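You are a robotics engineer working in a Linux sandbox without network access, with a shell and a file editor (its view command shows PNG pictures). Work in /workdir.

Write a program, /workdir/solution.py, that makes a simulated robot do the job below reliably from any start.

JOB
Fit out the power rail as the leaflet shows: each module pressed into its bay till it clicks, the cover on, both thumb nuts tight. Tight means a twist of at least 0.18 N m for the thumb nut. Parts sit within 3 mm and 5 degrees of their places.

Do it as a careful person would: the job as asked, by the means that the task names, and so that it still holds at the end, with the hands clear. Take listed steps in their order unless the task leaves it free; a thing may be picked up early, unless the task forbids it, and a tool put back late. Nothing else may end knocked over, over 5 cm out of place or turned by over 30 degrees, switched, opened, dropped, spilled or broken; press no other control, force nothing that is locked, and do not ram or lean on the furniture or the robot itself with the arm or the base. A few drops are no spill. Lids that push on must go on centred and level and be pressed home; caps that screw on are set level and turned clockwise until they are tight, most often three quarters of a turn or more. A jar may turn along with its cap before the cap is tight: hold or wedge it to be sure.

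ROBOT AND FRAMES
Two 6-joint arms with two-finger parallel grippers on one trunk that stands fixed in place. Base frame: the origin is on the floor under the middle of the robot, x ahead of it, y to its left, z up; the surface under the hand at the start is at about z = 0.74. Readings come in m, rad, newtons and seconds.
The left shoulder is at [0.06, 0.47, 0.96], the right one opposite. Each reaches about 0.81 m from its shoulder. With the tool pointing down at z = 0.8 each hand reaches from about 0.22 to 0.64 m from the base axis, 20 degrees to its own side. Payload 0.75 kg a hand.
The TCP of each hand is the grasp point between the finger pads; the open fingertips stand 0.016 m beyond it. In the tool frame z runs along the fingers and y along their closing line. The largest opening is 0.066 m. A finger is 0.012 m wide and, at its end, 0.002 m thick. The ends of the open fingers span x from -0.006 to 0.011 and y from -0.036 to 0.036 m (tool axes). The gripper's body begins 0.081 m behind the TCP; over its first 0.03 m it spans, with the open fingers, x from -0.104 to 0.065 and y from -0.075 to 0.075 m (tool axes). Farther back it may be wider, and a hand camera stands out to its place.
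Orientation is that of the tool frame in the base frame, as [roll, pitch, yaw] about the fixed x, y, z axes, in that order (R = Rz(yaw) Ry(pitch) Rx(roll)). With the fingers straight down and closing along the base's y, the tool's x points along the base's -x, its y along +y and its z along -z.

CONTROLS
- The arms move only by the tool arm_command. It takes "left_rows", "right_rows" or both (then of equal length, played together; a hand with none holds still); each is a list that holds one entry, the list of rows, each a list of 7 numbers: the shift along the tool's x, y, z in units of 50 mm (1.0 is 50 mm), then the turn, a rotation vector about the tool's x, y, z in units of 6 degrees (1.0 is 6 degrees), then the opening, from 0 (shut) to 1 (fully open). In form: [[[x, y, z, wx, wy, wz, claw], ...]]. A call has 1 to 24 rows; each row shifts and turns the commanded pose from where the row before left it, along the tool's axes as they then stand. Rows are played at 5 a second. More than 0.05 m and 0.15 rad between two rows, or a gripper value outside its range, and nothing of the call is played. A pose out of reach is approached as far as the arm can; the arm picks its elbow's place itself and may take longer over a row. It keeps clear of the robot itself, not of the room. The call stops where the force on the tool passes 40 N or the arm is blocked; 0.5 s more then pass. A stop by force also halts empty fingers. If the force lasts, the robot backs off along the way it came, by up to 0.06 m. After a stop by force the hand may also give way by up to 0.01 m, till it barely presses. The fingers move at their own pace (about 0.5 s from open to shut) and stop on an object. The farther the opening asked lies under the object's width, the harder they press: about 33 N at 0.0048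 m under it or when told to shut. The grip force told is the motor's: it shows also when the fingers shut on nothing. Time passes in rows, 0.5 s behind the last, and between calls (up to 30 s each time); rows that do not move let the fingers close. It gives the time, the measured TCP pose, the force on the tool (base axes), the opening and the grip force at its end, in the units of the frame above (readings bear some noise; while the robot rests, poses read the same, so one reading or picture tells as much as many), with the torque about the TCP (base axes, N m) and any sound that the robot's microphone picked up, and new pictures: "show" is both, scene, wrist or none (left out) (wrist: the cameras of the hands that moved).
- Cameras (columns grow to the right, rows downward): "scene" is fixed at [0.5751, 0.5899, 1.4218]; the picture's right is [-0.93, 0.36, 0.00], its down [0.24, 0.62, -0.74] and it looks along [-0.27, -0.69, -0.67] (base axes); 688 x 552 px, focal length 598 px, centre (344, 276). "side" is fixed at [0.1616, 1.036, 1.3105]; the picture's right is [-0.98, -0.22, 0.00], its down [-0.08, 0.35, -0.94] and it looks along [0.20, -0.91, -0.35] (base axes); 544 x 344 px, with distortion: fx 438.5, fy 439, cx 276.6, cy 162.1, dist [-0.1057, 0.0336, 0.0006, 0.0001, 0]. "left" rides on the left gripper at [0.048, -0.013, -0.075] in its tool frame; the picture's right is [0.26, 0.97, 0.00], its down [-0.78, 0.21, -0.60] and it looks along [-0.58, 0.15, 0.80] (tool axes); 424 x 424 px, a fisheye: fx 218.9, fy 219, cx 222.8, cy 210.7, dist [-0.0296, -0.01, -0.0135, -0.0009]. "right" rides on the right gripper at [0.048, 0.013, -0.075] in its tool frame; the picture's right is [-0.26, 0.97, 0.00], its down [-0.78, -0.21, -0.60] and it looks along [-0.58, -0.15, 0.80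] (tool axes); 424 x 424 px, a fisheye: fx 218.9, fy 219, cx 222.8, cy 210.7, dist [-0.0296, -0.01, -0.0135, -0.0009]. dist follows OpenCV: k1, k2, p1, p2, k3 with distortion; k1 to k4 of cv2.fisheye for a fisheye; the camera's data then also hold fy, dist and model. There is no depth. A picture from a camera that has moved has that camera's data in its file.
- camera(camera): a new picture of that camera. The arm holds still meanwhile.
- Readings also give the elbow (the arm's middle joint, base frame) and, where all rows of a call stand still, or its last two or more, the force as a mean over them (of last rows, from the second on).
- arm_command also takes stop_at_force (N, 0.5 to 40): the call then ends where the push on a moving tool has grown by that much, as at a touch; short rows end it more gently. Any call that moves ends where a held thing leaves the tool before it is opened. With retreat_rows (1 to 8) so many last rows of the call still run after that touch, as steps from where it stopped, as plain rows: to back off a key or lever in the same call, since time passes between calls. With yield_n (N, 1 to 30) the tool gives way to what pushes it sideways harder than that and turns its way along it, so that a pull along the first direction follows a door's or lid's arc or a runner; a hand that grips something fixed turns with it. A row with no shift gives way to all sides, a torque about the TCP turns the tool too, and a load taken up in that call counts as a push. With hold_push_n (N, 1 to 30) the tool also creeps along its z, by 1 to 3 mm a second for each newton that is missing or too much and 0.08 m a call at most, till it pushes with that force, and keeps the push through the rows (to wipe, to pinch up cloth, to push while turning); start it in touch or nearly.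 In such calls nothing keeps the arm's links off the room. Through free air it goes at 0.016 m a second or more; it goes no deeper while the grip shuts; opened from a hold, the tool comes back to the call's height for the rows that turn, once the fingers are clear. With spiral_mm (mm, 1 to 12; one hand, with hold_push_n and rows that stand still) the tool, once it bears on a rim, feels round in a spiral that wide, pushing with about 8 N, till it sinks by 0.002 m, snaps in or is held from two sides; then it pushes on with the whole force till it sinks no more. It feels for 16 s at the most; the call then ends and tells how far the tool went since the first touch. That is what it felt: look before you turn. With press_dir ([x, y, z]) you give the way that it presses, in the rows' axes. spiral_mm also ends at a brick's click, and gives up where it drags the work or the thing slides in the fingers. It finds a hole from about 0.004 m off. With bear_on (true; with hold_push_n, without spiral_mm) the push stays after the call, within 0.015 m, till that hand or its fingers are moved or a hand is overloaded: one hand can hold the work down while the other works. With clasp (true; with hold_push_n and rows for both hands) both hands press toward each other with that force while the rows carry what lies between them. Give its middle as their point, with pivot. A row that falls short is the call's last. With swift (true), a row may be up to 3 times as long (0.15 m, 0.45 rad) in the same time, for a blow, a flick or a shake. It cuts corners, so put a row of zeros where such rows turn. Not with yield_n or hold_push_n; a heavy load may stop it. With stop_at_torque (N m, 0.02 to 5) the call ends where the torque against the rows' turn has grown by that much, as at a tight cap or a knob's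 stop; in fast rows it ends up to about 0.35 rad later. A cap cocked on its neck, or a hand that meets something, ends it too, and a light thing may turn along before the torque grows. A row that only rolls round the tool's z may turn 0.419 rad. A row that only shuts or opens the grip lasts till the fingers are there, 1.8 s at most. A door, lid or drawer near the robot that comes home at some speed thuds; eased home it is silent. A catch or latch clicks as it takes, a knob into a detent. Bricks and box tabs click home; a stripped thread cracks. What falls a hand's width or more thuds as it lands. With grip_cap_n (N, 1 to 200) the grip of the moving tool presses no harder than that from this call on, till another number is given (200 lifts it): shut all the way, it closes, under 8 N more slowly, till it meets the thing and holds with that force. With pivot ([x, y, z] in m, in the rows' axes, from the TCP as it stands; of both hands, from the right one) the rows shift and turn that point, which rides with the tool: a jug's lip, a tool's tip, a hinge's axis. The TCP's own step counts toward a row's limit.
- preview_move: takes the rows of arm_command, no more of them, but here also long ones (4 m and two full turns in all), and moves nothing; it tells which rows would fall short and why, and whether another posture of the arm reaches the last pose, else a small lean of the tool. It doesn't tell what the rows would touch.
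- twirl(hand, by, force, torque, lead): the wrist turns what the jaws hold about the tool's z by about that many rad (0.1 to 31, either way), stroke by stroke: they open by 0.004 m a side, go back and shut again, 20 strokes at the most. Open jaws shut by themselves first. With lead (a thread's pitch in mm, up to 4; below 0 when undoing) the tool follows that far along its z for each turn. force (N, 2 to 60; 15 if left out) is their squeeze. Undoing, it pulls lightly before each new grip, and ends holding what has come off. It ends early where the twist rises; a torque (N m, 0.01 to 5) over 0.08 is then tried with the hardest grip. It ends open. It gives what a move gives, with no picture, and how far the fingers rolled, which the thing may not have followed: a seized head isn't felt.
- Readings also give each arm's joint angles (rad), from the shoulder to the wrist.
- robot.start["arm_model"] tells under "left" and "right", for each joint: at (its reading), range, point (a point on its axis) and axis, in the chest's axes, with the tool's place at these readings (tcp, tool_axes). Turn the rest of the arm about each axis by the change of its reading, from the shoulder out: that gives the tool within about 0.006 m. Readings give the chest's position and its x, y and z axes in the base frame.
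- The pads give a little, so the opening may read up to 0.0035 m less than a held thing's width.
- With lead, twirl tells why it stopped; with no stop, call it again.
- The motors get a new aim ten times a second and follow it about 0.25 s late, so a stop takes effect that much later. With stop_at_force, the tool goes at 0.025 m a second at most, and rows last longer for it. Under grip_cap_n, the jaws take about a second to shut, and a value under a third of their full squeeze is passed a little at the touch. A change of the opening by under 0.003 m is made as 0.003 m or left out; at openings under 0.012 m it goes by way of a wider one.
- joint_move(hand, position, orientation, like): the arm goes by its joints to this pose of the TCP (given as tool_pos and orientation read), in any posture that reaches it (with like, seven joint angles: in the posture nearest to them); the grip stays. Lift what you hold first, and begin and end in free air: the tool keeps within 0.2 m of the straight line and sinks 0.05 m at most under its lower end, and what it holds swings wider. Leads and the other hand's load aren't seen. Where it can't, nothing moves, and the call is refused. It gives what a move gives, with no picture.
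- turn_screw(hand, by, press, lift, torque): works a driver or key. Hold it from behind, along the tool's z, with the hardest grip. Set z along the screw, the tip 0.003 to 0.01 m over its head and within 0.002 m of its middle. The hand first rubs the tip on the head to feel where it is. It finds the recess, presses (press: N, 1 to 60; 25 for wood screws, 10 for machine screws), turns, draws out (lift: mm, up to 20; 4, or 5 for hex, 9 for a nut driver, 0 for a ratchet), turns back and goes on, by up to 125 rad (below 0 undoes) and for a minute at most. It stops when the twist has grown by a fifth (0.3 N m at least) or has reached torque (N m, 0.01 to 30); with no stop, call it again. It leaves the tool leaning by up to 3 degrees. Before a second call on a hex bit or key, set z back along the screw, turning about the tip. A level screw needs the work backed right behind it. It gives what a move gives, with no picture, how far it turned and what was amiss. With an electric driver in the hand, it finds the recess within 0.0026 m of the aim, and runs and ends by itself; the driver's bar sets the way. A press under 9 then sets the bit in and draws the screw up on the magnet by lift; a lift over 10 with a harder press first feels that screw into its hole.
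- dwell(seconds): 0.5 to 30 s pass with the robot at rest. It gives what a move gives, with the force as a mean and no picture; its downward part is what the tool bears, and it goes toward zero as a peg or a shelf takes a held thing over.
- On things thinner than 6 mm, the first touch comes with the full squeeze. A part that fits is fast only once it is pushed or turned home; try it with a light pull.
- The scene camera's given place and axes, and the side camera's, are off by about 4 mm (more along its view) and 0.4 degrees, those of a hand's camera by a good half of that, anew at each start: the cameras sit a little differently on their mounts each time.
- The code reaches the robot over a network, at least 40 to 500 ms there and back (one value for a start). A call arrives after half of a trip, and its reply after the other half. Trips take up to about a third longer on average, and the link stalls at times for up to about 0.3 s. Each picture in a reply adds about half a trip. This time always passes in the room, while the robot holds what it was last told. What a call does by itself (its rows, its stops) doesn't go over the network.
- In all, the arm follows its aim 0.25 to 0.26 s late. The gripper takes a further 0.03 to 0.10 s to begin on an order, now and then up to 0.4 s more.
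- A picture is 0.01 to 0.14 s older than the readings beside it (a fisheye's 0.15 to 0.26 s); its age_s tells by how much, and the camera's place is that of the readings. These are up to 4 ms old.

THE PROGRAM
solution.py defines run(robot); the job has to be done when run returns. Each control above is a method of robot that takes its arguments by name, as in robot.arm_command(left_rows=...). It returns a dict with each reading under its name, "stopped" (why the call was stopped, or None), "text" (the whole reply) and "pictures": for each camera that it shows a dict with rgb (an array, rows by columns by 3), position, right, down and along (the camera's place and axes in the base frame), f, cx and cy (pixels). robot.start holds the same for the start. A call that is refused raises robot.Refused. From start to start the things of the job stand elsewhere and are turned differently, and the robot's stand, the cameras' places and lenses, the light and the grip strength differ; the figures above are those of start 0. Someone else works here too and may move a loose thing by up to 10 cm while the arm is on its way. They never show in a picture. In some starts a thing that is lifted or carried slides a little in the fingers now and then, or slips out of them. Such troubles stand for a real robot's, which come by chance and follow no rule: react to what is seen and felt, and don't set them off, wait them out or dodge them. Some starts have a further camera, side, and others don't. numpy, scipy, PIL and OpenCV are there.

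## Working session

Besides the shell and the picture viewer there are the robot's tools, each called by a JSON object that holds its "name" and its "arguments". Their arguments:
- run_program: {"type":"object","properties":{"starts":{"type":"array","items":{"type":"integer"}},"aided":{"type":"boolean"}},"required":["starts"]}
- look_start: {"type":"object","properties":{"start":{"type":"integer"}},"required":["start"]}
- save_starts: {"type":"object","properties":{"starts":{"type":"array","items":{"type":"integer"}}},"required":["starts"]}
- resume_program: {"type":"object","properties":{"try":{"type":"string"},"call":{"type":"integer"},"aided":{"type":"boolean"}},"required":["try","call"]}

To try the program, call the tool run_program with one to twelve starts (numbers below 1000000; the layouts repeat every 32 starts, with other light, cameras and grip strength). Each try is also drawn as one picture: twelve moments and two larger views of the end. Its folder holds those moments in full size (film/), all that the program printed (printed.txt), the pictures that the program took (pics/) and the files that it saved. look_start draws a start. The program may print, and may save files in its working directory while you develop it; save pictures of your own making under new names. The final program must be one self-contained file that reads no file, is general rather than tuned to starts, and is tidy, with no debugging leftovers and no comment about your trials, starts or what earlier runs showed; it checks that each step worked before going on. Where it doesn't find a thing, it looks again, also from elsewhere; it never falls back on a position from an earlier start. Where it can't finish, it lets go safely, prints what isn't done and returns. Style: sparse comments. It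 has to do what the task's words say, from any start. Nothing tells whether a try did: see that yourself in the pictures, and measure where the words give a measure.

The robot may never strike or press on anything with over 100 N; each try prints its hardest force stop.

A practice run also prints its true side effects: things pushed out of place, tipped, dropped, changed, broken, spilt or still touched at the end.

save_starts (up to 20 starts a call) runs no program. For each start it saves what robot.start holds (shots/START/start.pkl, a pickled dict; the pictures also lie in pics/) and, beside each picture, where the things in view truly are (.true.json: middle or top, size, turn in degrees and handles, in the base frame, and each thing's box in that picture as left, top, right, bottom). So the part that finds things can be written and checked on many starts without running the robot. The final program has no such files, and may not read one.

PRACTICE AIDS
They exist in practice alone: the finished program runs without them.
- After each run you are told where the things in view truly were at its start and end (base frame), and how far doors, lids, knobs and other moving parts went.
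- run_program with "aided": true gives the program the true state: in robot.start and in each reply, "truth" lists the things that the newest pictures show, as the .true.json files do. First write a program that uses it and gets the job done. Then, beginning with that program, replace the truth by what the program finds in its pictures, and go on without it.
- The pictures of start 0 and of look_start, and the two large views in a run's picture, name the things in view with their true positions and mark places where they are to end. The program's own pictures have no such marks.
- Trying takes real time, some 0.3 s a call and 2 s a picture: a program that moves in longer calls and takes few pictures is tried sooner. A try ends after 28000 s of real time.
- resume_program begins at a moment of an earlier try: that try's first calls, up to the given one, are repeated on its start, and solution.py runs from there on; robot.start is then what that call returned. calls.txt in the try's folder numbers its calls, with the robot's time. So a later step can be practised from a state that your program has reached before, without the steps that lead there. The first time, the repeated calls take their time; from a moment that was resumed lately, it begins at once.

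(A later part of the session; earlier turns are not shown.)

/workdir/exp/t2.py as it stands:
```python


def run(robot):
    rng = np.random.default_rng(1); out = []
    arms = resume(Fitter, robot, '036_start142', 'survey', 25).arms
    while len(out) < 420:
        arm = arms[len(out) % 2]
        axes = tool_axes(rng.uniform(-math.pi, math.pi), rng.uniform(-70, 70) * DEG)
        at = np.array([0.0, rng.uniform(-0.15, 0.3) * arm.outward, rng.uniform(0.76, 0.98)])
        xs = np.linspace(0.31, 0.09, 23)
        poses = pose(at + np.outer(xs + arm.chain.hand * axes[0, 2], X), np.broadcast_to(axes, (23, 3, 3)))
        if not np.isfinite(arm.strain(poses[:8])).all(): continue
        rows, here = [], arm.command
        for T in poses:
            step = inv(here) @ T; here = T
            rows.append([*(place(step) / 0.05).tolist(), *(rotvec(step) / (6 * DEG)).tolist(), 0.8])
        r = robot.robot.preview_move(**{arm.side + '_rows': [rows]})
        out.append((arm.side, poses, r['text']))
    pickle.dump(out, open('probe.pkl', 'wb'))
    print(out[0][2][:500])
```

```bash
cd /workdir && cat src/70_bench.py src/60_terrain.py; cat t2.py; ls runs | tail -30
```

```text
# ---------------------------------------------------------------- the bench

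class Bench:
    """The two arms and what they know of the table."""

    # Views of an arm's half of the board: how far out and back, then distance, heading and lean.
    ROUND = ((0.08, 0.03, 0.2, 0, 35), (0.22, 0.03, 0.25, -70, 20), (0.25, -0.05, 0.25, -20, 0), (0.25, 0.06, 0.25, 35, 25))

    def __init__(self, robot):
        self.arms = [Arm(robot, side) for side in ("left", "right")]
        self.rail = self.leaflet = self.board = None
        self.cover, self.parts = Cover(), []
        self.setbacks, self.misses = 0, []

    def whim(self, size=None):
        """Noise that grows with the setbacks of a step, so that the same choice is not made over and over."""
        return random.normal(size=size) * 0.3 * np.clip(self.setbacks - 1, 0, 3)

    def distrust(self, tools):
        """What it costs to grasp much as in a grasp that has missed."""
        gaps = [apart(tools, miss) for miss in self.misses]
        return np.abs(self.whim(tools.shape[-3])) + 2 * sum((distance < 20 * MM) & (angle < 12 * DEG) for distance, angle in gaps)

    def things(self, *without):
        held = [arm.load for arm in self.arms]
        return [thing for thing in (self.rail, self.cover, self.leaflet, *self.parts)
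                if thing.T is not None and thing not in without and thing not in held]

    def terrain(self, *without):
        along = [-0.33, 0.33] + [apply(inv(self.board), part.centre)[0] for part in self.parts if part.T is not None]
        return Terrain(self.board, self.things(*without)).fence(self.leaflet.T, min(along) - 0.055, max(along) + 0.055)

    def move_rail(self, T):
        self.rail.T = level(T)
        for thing in (self.cover, *self.parts):
            if thing.seat is not None:
                thing.T = self.rail.T @ thing.seat

    def travel(self, arm, goal):
        """Goes to a pose over everything, as low as is safe. An empty hand allows for parts that have been moved."""
        terrain, here, goal = self.terrain(), arm.T, arm.within_reach(goal)
        if not arm.load and apart(here, goal)[0] > 0.06:
            terrain.height = np.maximum(terrain.height, np.float32(BOARD_TOP + MODULE_TOP * MM))
        gap = max(arm.gap, arm.claw * WIDEST)
        for lift in np.arange(0, 0.3, 0.012):
            height = min(here[2, 3], goal[2, 3]) + lift
            up, over = (arm.within_reach(shifted(T, Z * max(height - T[2, 3], 0))) for T in (here, goal))
            path = arm.sweep(up, over)
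            check = np.concatenate([[up], path, nudged(path[:-1], offset(path[1:], path[:-1]) / 2)])
            clear = terrain.clears(check, gap, 12 * MM, 12 * MM).all()
            if clear and arm.load:
                corners = apply(check @ arm.grip, np.vstack(arm.load.shape.solids()))
                clear = terrain.headroom(corners, 20 * MM).min() > 14 * MM
            if clear:
                break
        else:
            raise Trouble(f"the {arm.side} hand has no clear way")
        rise = [*arm.line(here, up, 25 * MM), up] if apart(here, up)[0] > MM else []
        sink = [over, *arm.line(over, goal, 18 * MM)] if apart(over, goal)[0] > MM else []
        if not arm.follow([*rise, *path, *sink]) or apart(arm.T, goal)[0] > 25 * MM:
            raise Trouble(f"the {arm.side} hand was stopped on its way")

    def park(self, arm):
        rest = pose([0.30, 0.40 * arm.outward, 0.97], tool_axes(0, 0))
        if apart(arm.T, rest)[0] > 0.03:
            self.travel(arm, rest)

    def take_turn(self, arm):
        """Gets the other arm out of the way."""
        self.park(self.other(arm))

    def other(self, arm):
        return self.arms[arm is self.arms[0]]

    def nearest_arm(self, point):
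        return min(self.arms, key=lambda arm: norm(point - arm.chain.shoulder))

    def view(self, arm, target, distance, heading, lean, without=()):
        """A picture of the target from about this distance and way, or None where the hand cannot get there."""
        headings, leans, distances = np.meshgrid(np.arange(-180, 180, 10) * DEG, np.arange(-20, 66, 7.5) * DEG,
                                                 distance * np.array([1, 1.25, 1.6]))
        headings, leans, distances = headings.ravel(), leans.ravel(), distances.ravel()
        axes = tool_axes(headings, leans)
        eyes = target - axes @ unit(Z - 0.12 * X) * distances[:, None]
        tools = pose(eyes - axes @ place(arm.mount), axes)
        terrain = self.terrain()
        cost = (0.3 * arm.strain(tools) + 1 - np.cos(headings - heading - self.whim()) + 2 * (leans - lean) ** 2
                + 0.5 * (distances / distance - 1))
        cost[~terrain.clears(tools, WIDEST, 12 * MM, 15 * MM)] = np.inf
        cost[~self.terrain(*without).open_between(eyes, target, 15 * MM)] = np.inf
        if not np.isfinite(cost.min()):
            return None
        self.take_turn(arm)
        self.travel(arm, tools[cost.argmin()])
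        return arm.shoot()

    def round_views(self):
        return [(arm, apply(self.board, [-arm.outward * out, back, 0.05]), distance, arm.outward * heading * DEG, lean * DEG)
                for arm in self.arms[::-1] for out, back, distance, heading, lean in self.ROUND]

    # ------------------------------------------------------------ the first look round

    def first_sight(self, arm):
        """Finds the kit in a picture, with the arm's errors still unknown."""
        for y, lean in ((0.17, 30), (0.2, 42), (0.14, 18)):
            arm.follow(arm.sweep(arm.T, pose([0.36, y * arm.outward, 0.99], tool_axes(0, lean * DEG))))
            picture = arm.shoot()
            count = 30000
            kits = pose(random.normal(size=(count, 3)) * [0.06, 0.075, 0.003] + [0.56, -0.03, BOARD_TOP],
                        spin(Z, random.normal(size=count) * 0.06 - math.pi / 2))
            if self.rail:
                kits = nudged(self.rail.T, random.normal(size=(count, 6)) * [0.02, 0.02, 0.003, 0, 0, 0.03])
            tools = arm.chain.forward(picture.angles + random.normal(size=(count, 6)) * [0.6, 0.6, 1, 2.5, 2, 2.5] * DEG)
            fit = search([picture], KIT, picture.tool @ inv(tools) @ kits, leeway(3, 1), spreads=(6, 4, 3, 2), finalists=10)
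            if fit.score > 0.45 and fit.count > 200:
                return picture, fit
        raise Trouble("the rail is not in sight")

    def calibrate(self, sights):
        """Finds the joints' errors and the kit's place that explain all sights of the kit."""
        arm, picture, fit = sights[0]
        kit = shifted(level(fit.T), Z * (BOARD_TOP - fit.T[2, 3]))
        slack = np.concatenate([[0.1, 0.1, 2 * MM, 0.002, 0.002, 0.3]] + [leeway(1e3 * 2.5 * DEG, 2.5)] * 2)
        weights = []
        for _, picture, fit in sights:
            spread = np.linalg.inv(fit.info + 1e-3 * np.eye(6)) + np.diag(leeway(0.7, 0.2) ** 2)
            weights.append(np.linalg.cholesky(np.linalg.inv(spread)).T)

        def misfit(x):
            errors = dict(zip(self.arms, x[6:].reshape(2, 6)))
            rows = [x / slack]
            for (arm, picture, fit), weight in zip(sights, weights):
                camera = arm.chain.forward(picture.angles + errors[arm]) @ arm.mount
                rows.append(weight @ offset(picture.T @ inv(camera) @ nudged(kit, x[:6]), fit.T))
            return np.concatenate(rows)

        x = least_squares(misfit, np.zeros(18), x_scale=slack, loss="soft_l1", f_scale=2).x
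        for arm, errors in zip(self.arms, x[6:].reshape(2, 6)):
            arm.errors = errors
        kit = nudged(kit, x[:6])
        self.rail, self.board = Thing("rail", RAIL, kit), kit @ pose(BOARD_AT)
        self.cover.T = kit @ pose(COVER_AT)

    def find_leaflet(self, sights):
        """Where it is not seen, it is taken to stand right behind the board."""
        for _, picture, fit in sights:
            picture.T, fit.T = self.rail.T @ inv(fit.T) @ picture.T, self.rail.T
        count = 4000
        guesses = self.board @ pose(random.uniform(-1, 1, (count, 3)) * [0.13, 0.06, 0] + [0, 0.17, -0.002],
                                    spin(Z, random.uniform(-0.25, 0.25, count)))
        fit = search([sight[1] for sight in sights[:2]], LEAFLET, guesses, leeway((5, 5, 1), (0.5, 0.2, 1)))
        self.leaflet = Thing("leaflet", LEAFLET, fit.T if fit.score > 0.3 else self.board @ pose(0.115 * Y))

    def survey(self):
        sights = []
        for arm in self.arms:
            arm.open(WIDEST)
            arm.find_mount()
        for arm in self.arms:
            sights.append((arm, *self.first_sight(arm)))
            self.calibrate(sights)
        self.find_leaflet(sights)
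        for arm, *way in self.round_views():
            picture = self.view(arm, *way, [self.rail])
            fit = picture and self.find_kit(picture, 2.0 / sum(sight[0] is arm for sight in sights))
            note("kit", arm.side, fit and fit.score, fit and fit.count)  # DEV
            if fit and fit.score > 0.5:
                sights.append((arm, picture, fit))
                self.calibrate(sights)
        self.find_leaflet(sights)
        pictures = [picture for _, picture, _ in sights]
        self.parts = [*(Module(colour) for colour in sorted(ORDER)), Nut(), Nut()]
        for part in self.parts:
            self.discover(part, pictures)

    def find_kit(self, picture, doubt):
        """Fits the kit to a picture from a camera that may be so many degrees off."""
        errors = nudged(picture.tool, random.normal(size=(3000, 6)) * leeway(1.5 * doubt, doubt))
        return search([picture], KIT, errors @ inv(picture.tool) @ self.rail.T, leeway(1.5, 0.6), finalists=4)

    def discover(self, part, pictures, heights=(0.0,), refuted=()):
        """Looks for a part anywhere in the pictures but at the refuted places. Tells whether it was found."""
        others, terrain, best = self.things(part), self.terrain(part), (0.0, None)
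        taken = [*refuted, *(other.centre for other in others if other in self.parts)]
        levels = BOARD_TOP + part.middle[2] + np.array(heights)
        peaks = [places for height in levels for places in part.peaks(pictures, self.board, height, terrain, others)]
        for centre in itertools.chain(*itertools.zip_longest(*peaks)):
            near = centre is not None and sorted((p for p in pictures if p.shows(centre)), key=lambda p: norm(place(p.T) - centre))
            if not near or best[0] > 0.75:
                continue
            fit = part.locate(near[:3], centre, Setting(self, part, near[0]))
            contrast = part.contrast(near[:3], fit.T)
            note(part.name, "candidate", centre * 1e3, len(near), fit.score, fit.weakest, fit.count, contrast, show(fit.T, part))  # DEV
            centre = apply(fit.T, part.middle)
            merit = 0.5 * (fit.score + fit.weakest) + 0.4 * min(contrast, 0.9)
            if fit.count and all(norm(centre - at) > 15 * MM for at in taken) and merit > max(best[0], part.faintest):
                best = merit, fit.T
        part.T, part.tally = best[1], 0.0
        for picture in pictures if best[0] else ():
            part.weigh_sides(picture, others)
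        return best[0] > 0


# ---------------------------------------------------------------- things and the room between them

class Thing:
    """Its seat is its pose on the rail, once it is there."""

    def __init__(self, name, shape, T):
        self.name, self.shape, self.T, self.seat = name, shape, T, None


class Terrain:
    """A height map of the table with what stands on it."""

    CELL = 2 * MM
    CORNER = np.array([0.0, -0.8])
    SIZE = (500, 800)
    GRID = np.stack(np.meshgrid(*(np.arange(n) for n in SIZE), [0], indexing="ij"), -1)[:, :, 0] * CELL + [*CORNER, 0]

    def __init__(self, board, things):
        self.table = board[2, 3] - 0.01
        along, back, _ = np.moveaxis(apply(inv(board), self.GRID), -1, 0)
        height = np.where(back < -0.175, -0.02, 0.01 * ((np.abs(along) < 0.31) & (np.abs(back) < 0.105)))
        height = np.where((np.abs(np.abs(along) - 0.1) < 0.006) & (np.abs(back + 0.058) < 0.035), 0.022, height)
        self.along, self.height = along, np.float32(self.table + height)
        for thing in things:
            for solid in thing.shape.solids():
                corners = apply(thing.T, solid)
                patch = np.zeros(self.SIZE, np.uint8)
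                cv2.fillConvexPoly(patch, cv2.convexHull(self.cells(corners)[:, ::-1]), 1)
                self.height = np.maximum(self.height, patch * np.float32(corners[:, 2].max()))
        self.grown = {}

    def fence(self, leaflet, left, right):
        """Adds the leaflet, and room at both ends for other people's things."""
        beyond = np.maximum(left - self.along, self.along - right)
        height = np.where(beyond > 0, np.where(beyond > 0.065, 0.12, 0.03), -np.inf)
        along, back, _ = np.moveaxis(apply(inv(level(leaflet)), self.GRID), -1, 0)
        height = np.where((np.abs(along) < 0.218) & (back > -0.008), np.minimum(0.026 + 1.75 * back, 0.28), height)
        self.height = np.maximum(self.height, np.float32(self.table + height))
        return self

    def cells(self, points):
        cells = np.round((points[..., :2] - self.CORNER) / self.CELL).astype(np.int32)
        return np.clip(cells, 0, np.array(self.SIZE, np.int32) - 1)

    def top(self, points, margin):
        """The highest level within the margin of each point; with a margin below zero, the lowest."""
        radius = round(margin / self.CELL)
        if radius not in self.grown:
            disc = cv2.getStructuringElement(cv2.MORPH_ELLIPSE, (2 * abs(radius) + 1,) * 2)
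            self.grown[radius] = (cv2.dilate if radius > 0 else cv2.erode)(self.height, disc)
        cells = self.cells(points)
        return self.grown[radius][cells[..., 0], cells[..., 1]]

    def headroom(self, points, margin):
        return (points[..., 2] - self.top(points, margin)).min(-1)

    def clears(self, tools, gap, aside=0.0, above=0.0):
        """Whether the hand at each pose stays clear, with so much more to spare sideways and below."""
        blades = np.vstack(both_fingers(BLADE, gap))
        body = np.vstack(both_fingers(KNUCKLE, gap) + BODY)
        return ((self.headroom(apply(tools, blades), 2 * MM + aside) > 1.5 * MM + above)
                & (self.headroom(apply(tools, body), 6 * MM + aside) > 4 * MM + above))

    def open_between(self, eyes, target, keep_off):
        along = np.linspace(0, 1, 30)[:, None]
        near = target + unit(eyes - target) * keep_off
        return self.headroom(near[:, None] + along * (eyes - near)[:, None], 2 * MM) > 0
from kv import *
for run in sys.argv[1:]:
    ks=[k for k in pickle.load(open(f'runs/{run}/kept.pkl','rb')) if k['tag']=='rail']
    st=pickle.load(open(f'runs/{run}/ck_survey.pkl','rb')); home=st['board']@pose(-BOARD_AT)
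    out=[];last=np.zeros(2)
    for k in ks:
        d=(place(k['T'])-place(home))[:2]*1e3
        if norm(d-last)>4.5: out.append(f"{k['call']}:({d[0]:.0f},{d[1]:.0f})"); last=d
    print(run,*out,'end',d.round(0))
033_start104
033_start106
033_start120
033_start123
033_start87
033_start98
034_start106
035_start106
036_start128
036_start129
036_start131
036_start132
036_start134
036_start137
036_start139
036_start140
036_start141
036_start142
036_start149
036_start150
037_start142
038_start142
039_start135
039_start138
039_start140
039_start142
039_start146
039_start159
039_start172
039_start174
```

```bash
cd /workdir && python3 t2.py 036_start128 036_start129 036_start131 036_start132 036_start134 036_start137 036_start139 036_start141 036_start149 036_start150 039_start135 039_start138 039_start140 039_start142 039_start146 039_start159 039_start172 039_start174; cat src/85_job.py src/87_cover.py
```

```text
036_start128 end [-2. -1.]
036_start129 40:(6,-4) 52:(3,1) 275:(-2,1) 525:(-6,4) end [-4.  5.]
036_start131 end [ 1. -1.]
036_start132 40:(-16,-9) 57:(-33,-13) 482:(-38,-11) 682:(-42,-10) 773:(-48,-11) end [-51. -11.]
036_start134 end [-2.  3.]
036_start137 352:(-5,2) end [-9.  2.]
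036_start139 438:(3,-4) end [-1. -4.]
036_start141 581:(-5,-0) end [-7. -0.]
036_start149 40:(-15,-8) 56:(-32,-14) end [-32. -16.]
036_start150 627:(-4,2) 813:(-9,3) end [-12.   3.]
039_start135 478:(-4,3) end [-7.  2.]
039_start138 615:(-4,2) end [-5.  1.]
039_start140 502:(-2,4) end [-6.  3.]
039_start142 end [1. 2.]
039_start146 630:(-5,-1) end [-5. -2.]
039_start159 44:(-21,-20) 59:(-35,-24) 425:(-35,-19) 549:(-40,-17) 615:(-44,-19) end [-48. -21.]
039_start172 800:(-4,2) end [-4.  2.]
039_start174 end [0. 2.]


# ---------------------------------------------------------------- the job

class Fitter(Handler):
    def measure(self, arm):
        """The rail's pose and the held part's place in the hand, from one picture."""
        picture = arm.shoot()
        self.check_grip(arm, picture)
        return self.find_rail(picture, arm)

    def aim(self, arm, goal):
        """The pose of a goal on the rail, measured anew, if the hand can still bring its part there."""
        goal = self.measure(arm) @ goal
        distance, angle = apart(goal, arm.T @ arm.grip)
        if distance > 25 * MM or angle > 20 * DEG or norm(arm.chain.wrist(goal @ inv(arm.grip))) > arm.STRETCH:
            raise Trouble(f"the {arm.load.name} is not held as it was")
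        return goal

    def part_for(self, name, home):
        """The nearest part of that name that is not fitted elsewhere."""
        free = [part for part in self.parts if part.name == name and (part.seat is None or apart(part.seat, home)[0] < 0.04)]
        return min(free, key=lambda part: np.inf if part.T is None else apart(part.T, self.rail.T @ home)[0])

    def sits(self, part, home):
        """Finds the part and tells whether it already sits over its home."""
        self.find(part)
        found = inv(self.rail.T) @ part.T
        miss = place(found) - place(home)
        true = apart(part.alike(home), found)[1].min() < 11 * DEG and self.setbacks < 5
        guided = norm(miss[:2]) < 0.25 * part.width and miss[2] < part.travel * (1 if true else 0.6)
        part.seat = shifted(home, Z * max(miss[2], 0)) if guided else None
        return guided

    # ------------------------------------------------------------ the modules

    def slot_in(self, arm, mouth, way):
        """Dips a corner of the module into the bay and slides it into the bay's corner, where the rest follows."""
        lead, centre = np.array([arm.outward, 1.0, 0.0]) * way, place(arm.grip)
        # About the closing line the module gives way in the fingers, which adds to the slant.
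        axis = np.cross(Z, lead) * (4.0 - np.abs(arm.grip[1, :3]))

        def tool(forward, height, slant, twist=0.0):
            slanted = turned(np.eye(4), (axis * slant + Z * twist) * DEG, lead * 22.5 * MM)
            return mouth @ shifted(slanted, (lead * forward + Z * height) * MM) @ inv(arm.grip)

        def found():
            return place(inv(mouth) @ arm.T @ arm.grip) / MM

        def bear(force, *marks):
            arm.bear(arm.through(marks, 1.2 * MM), -force * Z, centre)
            note("   step", offset(inv(mouth) @ arm.T @ arm.grip, np.eye(4)) * U, arm.force)  # DEV

        arm.go(tool(-2.2, 3, 1), 5 * MM)
        arm.settle(tool(-2.2, 3, 1), MM, 2)
        note("   start", offset(arm.T, tool(-2.2, 3, 1)) * U)  # DEV
        bear(1.5, tool(-2.2, -3, 1))
        forward = np.full(3, 1.2)
        for twist in (0, 0, 1.5, -1.5, 0):
            bear(2.5, tool(forward, found()[2] - 4, 1, twist))
            if found()[2] < -2.5:
                bear(3, tool(0.5, found()[2] - 6, 0.7), tool(0, -9, 0))
                break
            forward = np.clip(forward + 0.8 * (0.6 - found() * lead), 1.0, 4.5)
        if -7 < found()[2] < -2.5:
            bear(6, tool(0, -9, 0))
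        note("   end", offset(inv(mouth) @ arm.T @ arm.grip, np.eye(4)) * U, arm.force)  # DEV
        if found()[2] > -6:
            return False
        self.check_grip(arm, arm.shoot())
        corners = apply(inv(mouth) @ arm.T @ arm.grip, arm.load.shape.solids()[0][::2])
        note("   corners", corners[:, 2] * 1e3)  # DEV
        return corners[:, 2].max() < -3 * MM

    def insert(self, part, bay):
        """Leaves the module standing in its bay."""
        mouth = pose(np.array([bay, 0, RIM]) * MM)
        arm = self.fetch(part, mouth)
        self.travel(arm, self.rail.T @ shifted(mouth, Z * 10 * MM) @ inv(arm.grip))
        for way in (-1, -1, 1, -1) if part.tally > 0.2 else (-1, -1):
            goal = self.aim(arm, mouth)
            if not part.holds(inv(arm.grip)):
                raise Trouble(f"the {part.name} has slid in the fingers")
            if self.slot_in(arm, goal, way):
                self.let_go(arm, part.width + 4 * MM)
                part.seat = shifted(mouth, -Z * 10 * MM)
                part.T = self.rail.T @ part.seat
                return
            arm.go(shifted(arm.T, Z * (goal[2, 3] + 8 * MM - (arm.T @ arm.grip)[2, 3])), 3 * MM, free=False)
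            arm.go(shifted(goal, Z * 8 * MM) @ inv(arm.grip), 3 * MM)
        part.tally = min(part.tally, 1.0) - 0.7
        raise Trouble(f"the {part.name} does not go into its bay")

    def height_in_bay(self, arm, part):
        """How far the module stands above its bay's floor."""
        picture = arm.shoot()
        rail = self.find_rail(picture)
        home = pose(place(part.seat) * [1, 0, 0] + Z * FLOOR * MM)
        fit = refit(picture, part.shape, rail @ shifted(home, Z * 6 * MM), leeway((0.8, 0.8, 8), (1.2, 1.2, 0.6)), self.things(part))
        miss = offset(inv(rail) @ fit.T, home)
        note("in bay", fit.score, fit.count, miss * U)  # DEV
        keep(picture, part, fit, self.things(part), "bay")  # DEV
        if fit.score < 0.4:
            raise Trouble(f"the {part.name} is not in its bay")
        part.seat = shifted(home, Z * max(miss[2], 0))
        part.T = self.rail.T @ part.seat
        return miss[2]

    def press_home(self, part):
        """Tells whether the module is seen to be home or is heard to click."""
        gap = 28 * MM if part.colour == "red" else 0.0
        headings = np.arange(70, 111, 10) if part.colour == "red" else np.arange(0, 180, 10)
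        top = Z * MODULE_TOP * MM
        arm, tool, corner = self.fingertips_on(apply(part.T, top), gap, headings * DEG, self.terrain())
        on_top = inv(part.T) @ tool
        self.take_turn(arm)
        self.travel(arm, shifted(tool, Z * 12 * MM))
        height = self.height_in_bay(arm, part)
        if height < 0.5 * LATCH * MM:
            return True
        arm.open(gap)
        above, latch = (shifted(part.T @ on_top, Z * z) for z in (4 * MM, min(LATCH * MM - height, 0)))
        arm.go(above, 5 * MM)
        arm.settle(above, MM, 2)
        arm.bear(arm.line(above, latch, 2 * MM), -3 * Z, corner)
        outward = unit((place(latch) - arm.chain.shoulder) * [1, 1, 0])
        force = 8.0
        for sway in (0, 0, 0, 0, 0, 0, 5, -5, 0):
            force += min(7, 34 - arm.force[2])
            finished = arm.bear(shifted(latch, Z * (arm.T[2, 3] - latch[2, 3])), sway * outward - force * Z, corner, rest=2)
            note("push", force, sway, offset(arm.T, latch) * U, arm.force, arm.force @ outward)  # DEV
            clicked = "snap" in arm.heard
            if clicked or not finished or arm.T[2, 3] < latch[2, 3] - 7.5 * MM:
                break
        arm.go(shifted(arm.T, Z * 18 * MM), 6 * MM, free=False)
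        arm.open(28 * MM)
        return clicked

    def fit_module(self, colour, bay):
        home = pose(np.array([bay, 0, FLOOR]) * MM)
        part = self.part_for(colour + " module", home)
        self.bring_rail_near()
        if not self.sits(part, home):
            self.insert(part, bay)
        if not any(self.press_home(part) for _ in range(3)):
            raise Trouble(f"the {part.name} does not click home")
        self.rail.shape = self.rail.shape.joined((part.shape, place(home) + Z * MM))
        self.parts.remove(part)

    # ------------------------------------------------------------ the cover

    def take_cover(self):
        cover = self.cover
        tools, price = cover.grasps()
        for _ in range(4):
            terrain, choices = self.terrain(), []
            for arm, end, turn in itertools.product(self.arms, (np.eye(4), HALF_TURN), (np.eye(4), HALF_TURN)):
                goal = self.rail.T @ shifted(turn, Z * STUD_TOP * MM)
                cost = (bother(arm, terrain, shifted(cover.T @ end @ tools, Z * 3 * MM), cover.opening) + price
                        + bother(arm, terrain, goal @ tools, cover.width + 4 * MM) + 3 * apart(cover.T @ end, goal)[1]
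                        + self.distrust(cover.T @ end @ tools))
                choices.append((cost.min(), arm, cover.T @ end, tools[cost.argmin()], turn))
            cost, arm, cover.T, tool, turn = min(choices, key=lambda choice: choice[0])
            note("cover plan", arm.side, cost, 180 - tilt(tool) / DEG)  # DEV
            if np.isinf(cost) or len(self.misses) > 2:
                cover.T = min((cover.T, cover.T @ HALF_TURN), key=lambda T: apply(T, cover.middle)[0] + 0.1 * self.whim())
                self.drag(cover)
            elif self.pick(arm, cover, cover.T @ tool):
                return arm, turn
            self.setbacks += 1
        raise Trouble("the cover cannot be taken")

    def thread_cover(self, arm, turn):
        """Lowers the held end over its stud, then swings the far end to and fro till it sinks over the other."""
        holes = np.outer(STUDS, X * MM)
        rail, near = self.measure(arm) @ turn, apply(arm.grip, holes[0])

        def tool(height, far, yaw=0.0, aside=0.0):
            slope = (height - far) / (STUDS[1] - STUDS[0])
            cover = shifted(turned(np.eye(4), Y * slope + Z * yaw * DEG, holes[0]), (Z * height + aside) * MM)
            return rail @ cover @ inv(arm.grip)

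        def heights():
            return apply(inv(rail) @ arm.T @ arm.grip, holes)[:, 2] / MM

        def bear(marks, force):
            arm.bear(arm.through(marks, 1.5 * MM), -force * Z, near)
            note("   cover", (apply(inv(rail) @ arm.T @ arm.grip, holes) - holes) * 1e3, arm.force)  # DEV

        aside = np.zeros(3)
        for wanted in (0 * X, 0 * X, *(1.3 * QUARTERS[..., 1])):
            aside = aside + wanted
            arm.go(tool(STUD_TOP + 3, STUD_TOP + 10, 0, aside), 4 * MM)
            arm.settle(tool(STUD_TOP + 3, STUD_TOP + 10, 0, aside), MM, 1)
            note("   start", (apply(inv(rail) @ arm.T @ arm.grip, holes) - holes) * 1e3, arm.force)  # DEV
            bear([tool(STUD_TOP - 4, STUD_TOP + 5, 0, aside)], 0.5)
            if heights()[0] < STUD_TOP - 2.5:
                break
            aside = aside - (apply(inv(rail) @ arm.T @ arm.grip, holes[0]) - holes[0]) / MM * [1, 1, 0]
        else:
            return False
        low = STUD_TOP - 6
        for sweep in (0.8, 1.6):
            bear([tool(low, STUD_TOP + 2 - k, sweep * math.sin(k * math.pi / 4) * min(1, 2.5 - k / 4)) for k in range(9)], 1.0)
            self.check_grip(arm, arm.shoot())
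            note("   heights", heights())  # DEV
            if heights()[1] < STUD_TOP - 3:
                return True
        return False

    def put_cover_on(self):
        arm, turn = self.take_cover()
        for _ in range(4):
            self.travel(arm, self.rail.T @ shifted(turn, Z * (STUD_TOP + 35) * MM) @ inv(arm.grip))
            if self.thread_cover(arm, turn):
                self.let_go(arm, self.cover.width + 5 * MM)
                self.cover.seat = pose(Z * BLOCK * MM)
                self.move_rail(self.rail.T)
                return
            arm.go(shifted(arm.T, Z * 20 * MM), 4 * MM, free=False)
        raise Trouble("the cover does not go over the studs")

    def cover_ends(self):
        """How far the cover's holes are from their places on the rail."""
        picture = self.view(self.nearest_arm(self.cover.centre), place(self.cover.T), 0.18, 0, 40 * DEG, self.things())
        if picture is None:
            raise Trouble("the cover cannot be seen")
        home, holes = self.find_rail(picture) @ pose(Z * BLOCK * MM), np.outer(STUDS, X * MM)
        others = self.things(self.cover)
        fit = refit(picture, COVER, shifted(home, Z * 3 * MM), leeway((2, 2, 5), (2, 1, 0.6)), others)
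        keep(picture, self.cover, fit, others, "seat")  # DEV
        ends = apply(inv(home) @ fit.T, holes) - holes
        note("cover seat", fit.score, fit.count, ends * 1e3)  # DEV
        if not self.cover.plausible(fit, 0):
            raise Trouble("the cover is not on the rail")
        self.cover.T = fit.T
        return ends

    def fit_cover(self):
        cover = self.cover
        if not self.sits(cover, pose(Z * BLOCK * MM)):
            self.put_cover_on()
        for _ in range(3):
            heights = self.cover_ends()[:, 2]
            if heights.max() < 3.5 * MM:
                self.rail.shape, cover.T, cover.seat = CLOSED, None, None
                return
            point = apply(cover.T, np.array([0.86 * STUDS[heights.argmax()], 0, COVER_TOP]) * MM)
            arm, tool, corner = self.fingertips_on(point, 0.0, np.arange(70, 111, 10) * DEG, self.terrain())
            self.take_turn(arm)
            arm.open(0)
            self.travel(arm, shifted(tool, Z * 10 * MM))
            arm.bear(arm.line(arm.T, shifted(tool, -Z * 5 * MM), 3 * MM), -5 * Z, corner)
            arm.go(shifted(tool, Z * 25 * MM), 6 * MM, free=False)
            arm.open(cover.opening)
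        raise Trouble("the cover does not go right down")
```

```bash
cd /workdir && cat src/75_plan.py src/80_handle.py; cat exp/t1.py; cat sweep.py
```

```text
# ---------------------------------------------------------------- choosing grasps

def bother(arm, terrain, tools, gap, daring=False):
    """What it costs to have the hand at each pose; infinite where it cannot be there. A daring hand may brush things."""
    cost = np.full(tools.shape[:-2], np.inf)
    upright = (tools[..., 2, 2] < -0.25) & (np.abs(tools[..., 2, 1]) < 0.45 + 0.2 * daring)
    fine = upright & (norm(arm.chain.wrist(tools)) < arm.STRETCH)
    cost[fine] = arm.strain(tools[fine]) + 3 * tools[fine][:, 2, 1] ** 2
    least = ((-2, -3, np.inf), (0, 0, 2.0)) if daring else ((0, 0, np.inf),)
    for aside, above, penalty in (*least, (4, 1, 0.8), (10, 1, 0.2)):
        fine = np.isfinite(cost)
        cost[fine] += np.where(terrain.clears(tools[fine], gap, aside * MM, above * MM), 0, penalty)
    return cost


class Plan:
    """The cheapest way for a part to its goal. It may be put down and taken anew, also by the other hand."""

    REGRASP = 3.0

    def __init__(self, bench, part, goal):
        self.bench, self.part, self.goals = bench, part, part.alike(goal)
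        self.terrain = bench.terrain(part)
        self.grasps, self.price = part.grasps()
        self.rests, self.groups, self.risk = self.resting_poses()
        arrive = np.array([self.arrival(arm, self.grasps).min(0) for arm in bench.arms])
        self.holding, self.lying = arrive, np.full(len(self.risk), np.inf)
        if len(self.rests):
            costs = np.array([self.access(arm, self.rests, self.grasps) for arm in bench.arms])
            costs = np.minimum.reduceat(costs, np.unique(self.groups, return_index=True)[1], 1)
            for _ in range(4):
                self.lying = (costs + (self.holding + self.price)[:, None]).min((0, 2)) + self.risk + self.REGRASP
                self.holding = np.minimum(arrive, (costs + self.lying[:, None]).min(1))
            self.holding = np.minimum(self.holding, np.where(self.grasps[:, 2, 2] < -0.3, self.lying.min() + 5, np.inf))

    def resting_poses(self):
        """Poses on free, flat spots, in groups that look alike, and how risky each group is."""
        part, board, terrain = self.part, self.bench.board, self.terrain
        spots = apply(board, [[x * MM, y * MM, 0] for x in range(-260, 261, 40) for y in (-141, -65, -35, 1, 35, 65)])
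        spots[:, 2] = terrain.top(spots, -0.55 * part.width)
        ways = [(axes, 0.0) for axes in board[:3, :3] @ spin(Z, part.rest_turns)]
        if not part.upright:
            ways += [(yaw @ face, 1.0) for yaw in board[:3, :3] @ spin(Z, np.arange(0, 360, 30) * DEG) for face in part.sides]
        rests, groups, risks = [], [], []
        for axes, way_risk in ways:
            outline = part.shape.edges[:, 0] @ axes.T
            poses = part.poses(spots * [1, 1, 0], axes)
            poses[:, 2, 3] = spots[:, 2] - outline[:, 2].min()
            tight, near = (terrain.top(place(poses)[:, None] + outline, margin).max(1) > spots[:, 2] + MM
                           for margin in (4 * MM, 14 * MM))
            risk = way_risk + 0.5 * near + 0.3 * (spots[:, 2] < BOARD_TOP - 5 * MM)
            for k in np.flatnonzero(~tight & (np.abs(spots[:, 2] - BOARD_TOP + 5 * MM) < 10 * MM)):
                variants = part.alike(poses[k])[::18 if way_risk else 1]
                rests += list(variants)
                groups += [len(risks)] * len(variants)
                risks.append(risk[k])
        return np.array(rests), np.array(groups), np.array(risks)

    def access(self, arm, poses, tools):
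        return bother(arm, self.terrain, poses[:, None] @ tools, self.part.opening)

    def arrival(self, arm, tools):
        """The hand has to stay above the part's underside: flatter grips are poor at guiding it."""
        flat = apply(tools, np.vstack(BODY))[..., 2].min(-1) < 5 * MM
        return np.where(flat, np.inf, bother(arm, self.terrain, self.goals[:, None] @ tools, self.part.width + 2 * MM))

    def first_grasp(self, daring=False):
        """The cost from where the part lies, the arm that is to take it there and its tool's pose."""
        part, arms = self.part, self.bench.arms
        poses = part.alike(part.T)
        tools = poses[:, None] @ self.grasps
        if daring:
            aside = unit(np.cross(Z, tools[..., :3, 1]) + 1e-9)
            shifts = [out * aside + up * np.cross(tools[..., :3, 1], aside)
                      for out in np.linspace(-0.3, 0.3, 5) for up in (0.04, 0.12, 0.2)]
            tools = np.concatenate([shifted(tools, shift * part.width) for shift in shifts])
            poses = np.tile(poses, (len(shifts), 1, 1))
        sunk = np.clip(-self.terrain.headroom(apply(part.T, part.shape.edges[:, 0]), -6 * MM), 0, 5 * MM)
        costs = np.array([bother(arm, self.terrain, shifted(tools, Z * sunk), part.opening, daring) for arm in arms])
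        costs += (self.holding + self.price)[:, None] + self.bench.distrust(tools)
        for margin, penalty in ((2 * MM, np.inf), (4 * MM, 1.0)) if daring else ():
            costs += np.where(part.holds(inv(poses)[:, None] @ tools, margin), 0, penalty)
        hand, variant, grasp = np.unravel_index(costs.argmin(), costs.shape)
        part.T = poses[variant]
        note("plan", part.name, arms[hand].side, costs.min(), "lean", 180 - tilt(self.grasps[grasp]) / DEG, "closing", self.grasps[grasp][:3, 1], "rests", len(self.rests), "DARING" * daring)  # DEV
        return costs.min(), arms[hand], tools[variant, grasp]

    def best_rest(self, arm):
        """The cost by way of the best spot to put the held part down, its pose there and the tool's.

        A part that is held too flat for any spot is set down tilted, and rights itself."""
        grip = arm.grip
        for extra in range(4):
            access = self.access(arm, self.rests, inv(grip)[None])[:, 0]
            costs = access + np.minimum(self.lying, 100 + self.risk)[self.groups] + extra + self.bench.whim(len(access))
            if np.isfinite(costs).any():
                return costs.min(), self.rests[costs.argmin()], self.rests[costs.argmin()] @ inv(grip)
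            grip = turned(grip, 0.25 * np.cross(Z, grip[:3, 2]), apply(grip, self.part.middle))
        return np.inf, None, None

    def arrives(self, arm):
        """Whether the held part should go straight to its goal."""
        cost = self.arrival(arm, inv(arm.grip)[None]).min()
        note("next", cost, self.best_rest(arm)[0])  # DEV
        return cost < self.best_rest(arm)[0]


# ---------------------------------------------------------------- handling parts

class Handler(RailKeeper):
    """Takes parts, carries them and puts them down."""

    def find(self, part):
        if part.T is None or not self.look_closely(part):
            self.seek(part)

    def look_closely(self, part):
        """Finds the part's pose, and the side of its rib, from near by. Tells whether it is about where it was."""
        arm = self.nearest_arm(part.centre)
        toward = part.centre - arm.chain.shoulder
        if isinstance(part, Module):
            toward = part.T[:3, 1] * np.sign(part.T[:3, 1] @ toward)
        for turn in np.array([0, -50, 50]) * DEG * arm.outward:
            centre, heading = part.centre, math.atan2(toward[1], toward[0]) + turn
            picture = self.view(arm, centre, 0.135 + 0.4 * part.width, heading, 30 * DEG, [part])
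            if picture is None:
                return True
            score = self.sight(part, picture, isinstance(part, SmallPart) and not turn)
            if not score or score > part.convincing or (turn and norm(part.centre - centre) < 8 * MM):
                return score > 0
        return False

    def sight(self, part, picture, afresh=False):
        """Takes the part's pose from a picture. Tells how well it fits, or zero if it is not there."""
        others, setting = self.things(part), Setting(self, part, picture)
        fit = refit(picture, part.shape, part.T, part.doubt, others)
        fit = fit if part.can_lie(fit.T, setting) else Fit(part.T)
        if isinstance(part, SmallPart) and (afresh or fit.score < 0.55):
            fit = surest([fit, part.locate([picture], part.centre, setting)])
        contrast = part.contrast([picture], fit.T)
        note("sight", part.name, fit.score, fit.weakest, fit.count, "contrast", contrast, show(fit.T, part), "moved", (apply(fit.T, part.middle) - part.centre) * 1e3)  # DEV
        keep(picture, part, fit, others, "sight")  # DEV
        if not part.plausible(fit, contrast):
            return 0.0
        part.update(part.at_rest(fit.T))
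        part.weigh_sides(picture, others)
        note("   tally", getattr(part, "tally", 0), show(part.T, part))  # DEV
        return fit.score

    def seek(self, part):
        """Looks for a part round the place where it was, then all over the board."""
        note("SEEK", part.name)  # DEV
        views, pictures, refuted = self.round_views(), [], []
        if part.T is not None:
            target = place(part.T) * [1, 1, 0] + Z * (BOARD_TOP + 0.04)
            arm = self.nearest_arm(target)
            views.sort(key=lambda view: view[0] is not arm)
            views = [(arm, target, 0.24, arm.outward * heading * DEG, 15 * DEG) for heading in (-20, -90, 40)] + views
        part.T = part.seat = None
        for view in views:
            picture = self.view(*view, [self.rail])
            if picture is None:
                continue
            pictures.append(picture)
            if self.discover(part, pictures, np.array([0, RIM, BLOCK + COVER_TOP]) * MM, refuted):
                centre = part.centre
                if self.look_closely(part):
                    return
                refuted.append(centre)
                part.T = None
        raise Trouble(f"the {part.name} is not in sight")

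    def pick(self, arm, part, tool):
        """Tells whether the part was taken; if not, it lies otherwise than was thought."""
        self.take_turn(arm)
        arm.open(part.opening)
        planned = part.T
        back = way_out(tool)
        self.travel(arm, shifted(tool, back * (0.45 * part.width + 22 * MM)))
        if not self.sight(part, arm.shoot()):
            self.seek(part)
            return False
        distance, angle = apart(part.T, planned)
        tool = part.T @ inv(planned) @ tool
        if distance > 8 * MM or angle > 10 * DEG or norm(arm.chain.wrist(tool)) > arm.STRETCH:
            return False
        arm.go(shifted(tool, back * (0.45 * part.width + 10 * MM)))
        if arm.go(tool, 8 * MM) and apart(arm.T, tool)[0] < 8 * MM:
            arm.settle(tool, MM, 2)
        note("at grasp", offset(arm.T, tool) * U, arm.force)  # DEV
        if apart(arm.T, tool)[0] < 4 * MM:
            arm.open(0)
        note("gap", arm.gap * 1e3, offset(arm.T, tool) * U, arm.force)  # DEV
        on_rib = isinstance(part, Module) and 0.8 * MM < arm.gap - part.width < 2.5 * MM
        if on_rib:
            arm.open(part.opening)
            arm.go(shifted(arm.T, part.T[:3, 2] * 2.5 * MM))
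            arm.open(0)
            note("   off the rib", arm.gap * 1e3, offset(arm.T, tool) * U, arm.force)  # DEV
        if abs(arm.gap - part.width + 1.3 * MM) < 2.2 * MM:
            arm.load, arm.grip = part, part.squared(inv(arm.T) @ part.T)
            if self.lift(arm, 30 * MM):
                self.check_grip(arm, arm.shoot())
                return True
        self.misses.append(tool)
        self.let_go(arm, part.opening)
        return False

    def check_grip(self, arm, picture):
        """Finds how the part sits in the fingers."""
        part, view, grip = arm.load, picture.taken_from(arm.mount), arm.load.squared(arm.grip)
        others = [Thing("", thing.shape, inv(picture.tool) @ thing.T) for thing in self.things()]
        fit, slid = (refit(view, part.shape, grip, doubt, others) for doubt in (part.play, part.slide))
        note("grip", fit.score, slid.score, fit.count, offset(fit.T, arm.grip) * U, offset(slid.T, fit.T) * U, "gap", arm.gap * 1e3)  # DEV
        fit = slid if slid.score > fit.score + 0.06 else fit
        if fit.score < 0.55:
            wrenched = refit(view, part.shape, grip, leeway((5, 1.5, 5), (2, 15, 2)), others)
            note("   wrenched", wrenched.score, offset(wrenched.T, fit.T) * U)  # DEV
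            fit = wrenched if wrenched.score > fit.score + 0.15 else fit
        keep(picture, part, Fit(picture.tool @ fit.T, fit.score), self.things(), "grip")  # DEV
        if fit.score < 0.4:
            raise Trouble(f"the {part.name} is not in the hand")
        part.T = picture.tool @ fit.T
        part.weigh_sides(picture, ())
        arm.grip = inv(picture.tool) @ part.T

    def lift(self, arm, height):
        """Tells whether the hand came up; if not, what it holds is fast."""
        below = arm.T
        arm.go(shifted(below, Z * height), height / 5, free=False)
        note("   lift", offset(arm.T, below) * U, arm.force)  # DEV
        return arm.T[2, 3] > below[2, 3] + 0.3 * height

    def let_go(self, arm, gap):
        if arm.load:
            arm.load.T, arm.load = arm.T @ arm.grip, None
        arm.follow(arm.T, free=False, rest=0)
        arm.open(gap)
        arm.go(shifted(arm.T, way_out(arm.T) * 35 * MM))

    def put_down(self, arm, T, tool):
        part = arm.load
        if T is None:
            raise Trouble(f"there is no spot for the {part.name}")
        self.travel(arm, shifted(tool, Z * 10 * MM))
        arm.go(shifted(tool, -Z * 1.5 * MM), 4 * MM, free=False)
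        note("put down", show(T, part), offset(arm.T, tool) * U, arm.force)  # DEV
        self.let_go(arm, part.opening)
        part.T = T

    def fingertips_on(self, point, gap, headings, terrain):
        """The arm, its pose and its fingertip's corner that suit best to press on a point."""
        headings, leans = (v.ravel() for v in np.meshgrid(headings, np.arange(-45, 70, 5) * DEG))
        axes = self.rail.T[:3, :3] @ tool_axes(headings, leans)
        corners = TIP + np.outer(np.sign(leans), X * 5.25 * MM)
        tools = pose(point - (axes @ corners[..., None])[..., 0], axes)
        costs = np.array([bother(arm, terrain, shifted(tools, Z * 4 * MM), gap, True) + leans ** 2 + 0.2 * (leans < 0)
                          + 10 * np.maximum(arm.angles(tools)[:, 1] - 1.0, 0) + 0.3 * (norm(place(arm.T) - point) > 0.15)
                          for arm in self.arms])
        if not np.isfinite(costs.min()):
            raise Trouble("no hand can press there")
        hand, best = np.unravel_index(costs.argmin(), costs.shape)
        note("fingertips", self.arms[hand].side, costs.min(), headings[best] / DEG, leans[best] / DEG)  # DEV
        return self.arms[hand], tools[best], corners[best]

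    def drag(self, part):
        """Draws a part that no hand can take a little way into the open, with the fingertips on its top."""
        column, terrain = part.centre + np.outer(np.arange(40) * MM, Z), self.terrain(part)
        top = column[part.shape.hides(apply(inv(part.T), column), apply(inv(part.T), part.centre + Z), 0).sum()]
        arm, tool, corner = self.fingertips_on(top, 0.0, np.arange(0, 180, 10) * DEG, terrain)
        ways, outline = spin(Z, np.arange(12) * math.pi / 6)[..., 0] * 35 * MM, apply(part.T, part.shape.edges[:, 0])
        underside = max(outline[:, 2].min(), terrain.top(part.centre, 0))
        crowded = (terrain.top(outline + ways[:, None], 12 * MM) > underside + 6 * MM).mean(1)
        costs = 5 * crowded + np.minimum(bother(arm, terrain, shifted(tool, ways + Z * 4 * MM), 0.0, True), 5)
        way = ways[np.argmin(costs + norm(top + ways - arm.chain.shoulder) / 0.07 + self.whim(len(ways)))]
        note("DRAG", part.name, top * 1e3, way * 1e3, crowded)  # DEV
        self.take_turn(arm)
        arm.open(0)
        self.travel(arm, shifted(tool, Z * 10 * MM))
        pressed = shifted(tool, -Z * 2 * MM)
        arm.bear([*arm.line(arm.T, pressed, 3 * MM), *arm.line(pressed, shifted(pressed, way), 3 * MM)], -3 * Z, corner)
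        note("   dragged", offset(arm.T, tool) * U, arm.force)  # DEV
        part.T = shifted(part.T, (place(arm.T) - place(tool)) * [1, 1, 0])
        arm.go(shifted(arm.T, Z * 30 * MM), 6 * MM, free=False)
        arm.open(part.opening)
        self.misses = []
        self.find(part)

    def take(self, part, goal):
        """Takes the part as the best plan for its goal on the rail has it. Returns the arm and the plan."""
        for _ in range(4):
            plan = Plan(self, part, self.rail.T @ goal)
            if not np.isfinite(plan.holding).any():
                raise Trouble(f"no hand can bring the {part.name} to its place")
            cost, arm, tool = plan.first_grasp()
            if np.isinf(cost) and self.draw_rail_from(part):
                continue
            if np.isinf(cost):
                cost, arm, tool = plan.first_grasp(daring=True)
            if np.isinf(cost) or len(self.misses) > 2:
                self.drag(part)
            elif self.pick(arm, part, tool):
                return arm, plan
            self.setbacks += 1
        raise Trouble(f"the {part.name} cannot be taken")

    def fetch(self, part, goal):
        """Takes the part till it is held in a way that suits its goal. Returns the arm."""
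        for _ in range(6):
            arm, plan = self.take(part, goal)
            if plan.arrives(arm):
                return arm
            self.put_down(arm, *plan.best_rest(arm)[1:])
        raise Trouble(f"the {part.name} cannot be taken in the right way")

    def put_aside(self, arm):
        """Puts the held part on a free spot, the cover back on its bars."""
        part, held = arm.load, arm.T @ arm.grip
        if part is self.cover:
            rests = self.board @ pose(COVER_AT - BOARD_AT, QUARTERS[::2])
            rest = rests[apart(rests, held)[1].argmin()]
            self.put_down(arm, rest, rest @ inv(arm.grip))
        else:
            part.T = held
            self.put_down(arm, *Plan(self, part, self.rail.T @ pose(Z * STUD_TOP * MM)).best_rest(arm)[1:])


def run(robot):
    late = robot.start['clock'] > 0 and abs(robot.start['clock'] - pickle.load(open('/workdir/runs/033_start106/log.pkl', 'rb'))[209][2]['clock']) < 3
    call = 209 if late else 123
    f = resume(Fitter, robot, '033_start106', 'survey', call)
    red = [p for p in f.parts if p.name == 'red module'][0]
    if late:
        red.seat = pose(np.array([BAYS[0], 0, 24]) * MM)
        f.move_rail(f.rail.T)
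    else:
        red.T = red.poses(np.array([0.5246, 0.0747, 0.8119]), f.rail.T[:3, :3])
    f.look_at_rail()
    f.attempt(f.fit_module, 'red', BAYS[0])
    f.stand_back()
from lib import *
import lib; lib.note=lambda *a:None
R=Replay('023_start1')
def setup(n,turn=0):
    b=Fitter(R); th=truth(n); b.parts=[]
    g=lambda name:[t for t in th if t['name']==name][0]
    b.rail=Thing('rail',RAIL,pose(np.array(g('power rail')['centre'][:2]+[.75]),QUARTERS[3])); b.board=b.rail.T@pose(BOARD_AT); b.cover.T=b.rail.T@pose(COVER_AT)
    known={1:(184,28,1),2:(195,-77,2),3:(173,-60,-2),5:(173,20,1),7:(176,27,4),11:(190,-16,-4),14:(188,-62,1),21:(161,80,-5),22:(198,65,4),24:(191,-6,-2)}
    l=[t for t in th if t['name']=='power rail leaflet']; u,v,a=known.get(n,(140,0,0))
    L=b.board@pose(np.array([-v,u,-2])*MM,spin(Z,a*DEG))
    if l: L=pose(np.array(l[0]['centre'][:2]+[.748]),spin(Z,l[0]['yaw']*DEG))@pose(-.098*Y)
    b.leaflet=Thing('leaflet',LEAFLET,L)
    for t in th:
        if 'module' in t['name']:
            p=Module(t['name'].split()[0]); p.T=p.poses(np.array(t['centre']),spin(Z,t['yaw']*DEG))
        elif 'nut' in t['name']:
            p=Nut(); A=spin(Z,t['yaw']*DEG+turn)@spin(X,t['tilt']*DEG); p.T=pose(np.array(t['centre'])-A[:,2]*.008,A)
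        else: continue
        b.parts.append(p)
    return b
def chain(b,p,goal):
    out=[]
    for _ in range(5):
        plan=Plan(b,p,goal); c,arm,tool=plan.first_grasp()
        if np.isinf(c):
            G=inv(b.rail.T)@goal
            if b.draw_rail_from(p): out.append('DRAW'); goal=b.rail.T@G; continue
            c,arm,tool=plan.first_grasp(True); out.append('DARE')
        out.append(f'{arm.side[0]}{c:.1f}')
        if not np.isfinite(c): return ' '.join(out)+' FAIL'
        arm.load,arm.grip=p,inv(tool)@p.T
        ok=plan.arrives(arm); T=plan.best_rest(arm)[1]; arm.load=None
        if ok: return ' '.join(out)
        if T is None: return ' '.join(out)+' NOREST'
        p.T=T
    return ' '.join(out)+' LONG'
if __name__=='__main__':
  for n in map(int,sys.argv[1:]) if len(sys.argv)>1 else range(32):
    b=setup(n); b.walk_rail=lambda stud,goal:b.move_rail(goal); b.bring_rail_near(); line=[f'{n:2d} x{b.rail.T[0,3]:.3f} y{b.rail.T[1,3]:.3f} n{len(b.parts)}']
    for c,x in zip(ORDER,BAYS):
        home=pose(np.array([x,0,FLOOR])*MM)
        try: p=b.part_for(c+' module',home)
        except ValueError: line.append('missing'); continue
        line.append(chain(b,p,b.rail.T@pose(np.array([x,0,RIM])*MM)))
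        p.seat=shifted(home,Z*.018); p.T=b.rail.T@p.seat
        try: b.fingertips_on(apply(p.T,Z*.046),.028*(c=='red'),(np.arange(70,111,10) if c=='red' else np.arange(0,180,10))*DEG,b.terrain())
        except Trouble: line[-1]+=' NOPRESS'
        p.seat=home; p.T=b.rail.T@home
    b.rail.shape=CLOSED; b.cover.T=None; b.parts=[p for p in b.parts if isinstance(p,Nut)]
    for x in STUDS:
        home=pose(np.array([x,0,54])*MM)
        try: p=b.part_for('thumb nut',home)
        except ValueError: line.append('missing'); continue
        line.append(f'N{tilt(p.T)/DEG:.0f} '+chain(b,p,b.rail.T@pose(np.array([x,0,STUD_TOP])*MM))); p.seat=home; p.T=b.rail.T@home
    print(' | '.join(line),flush=True)
```

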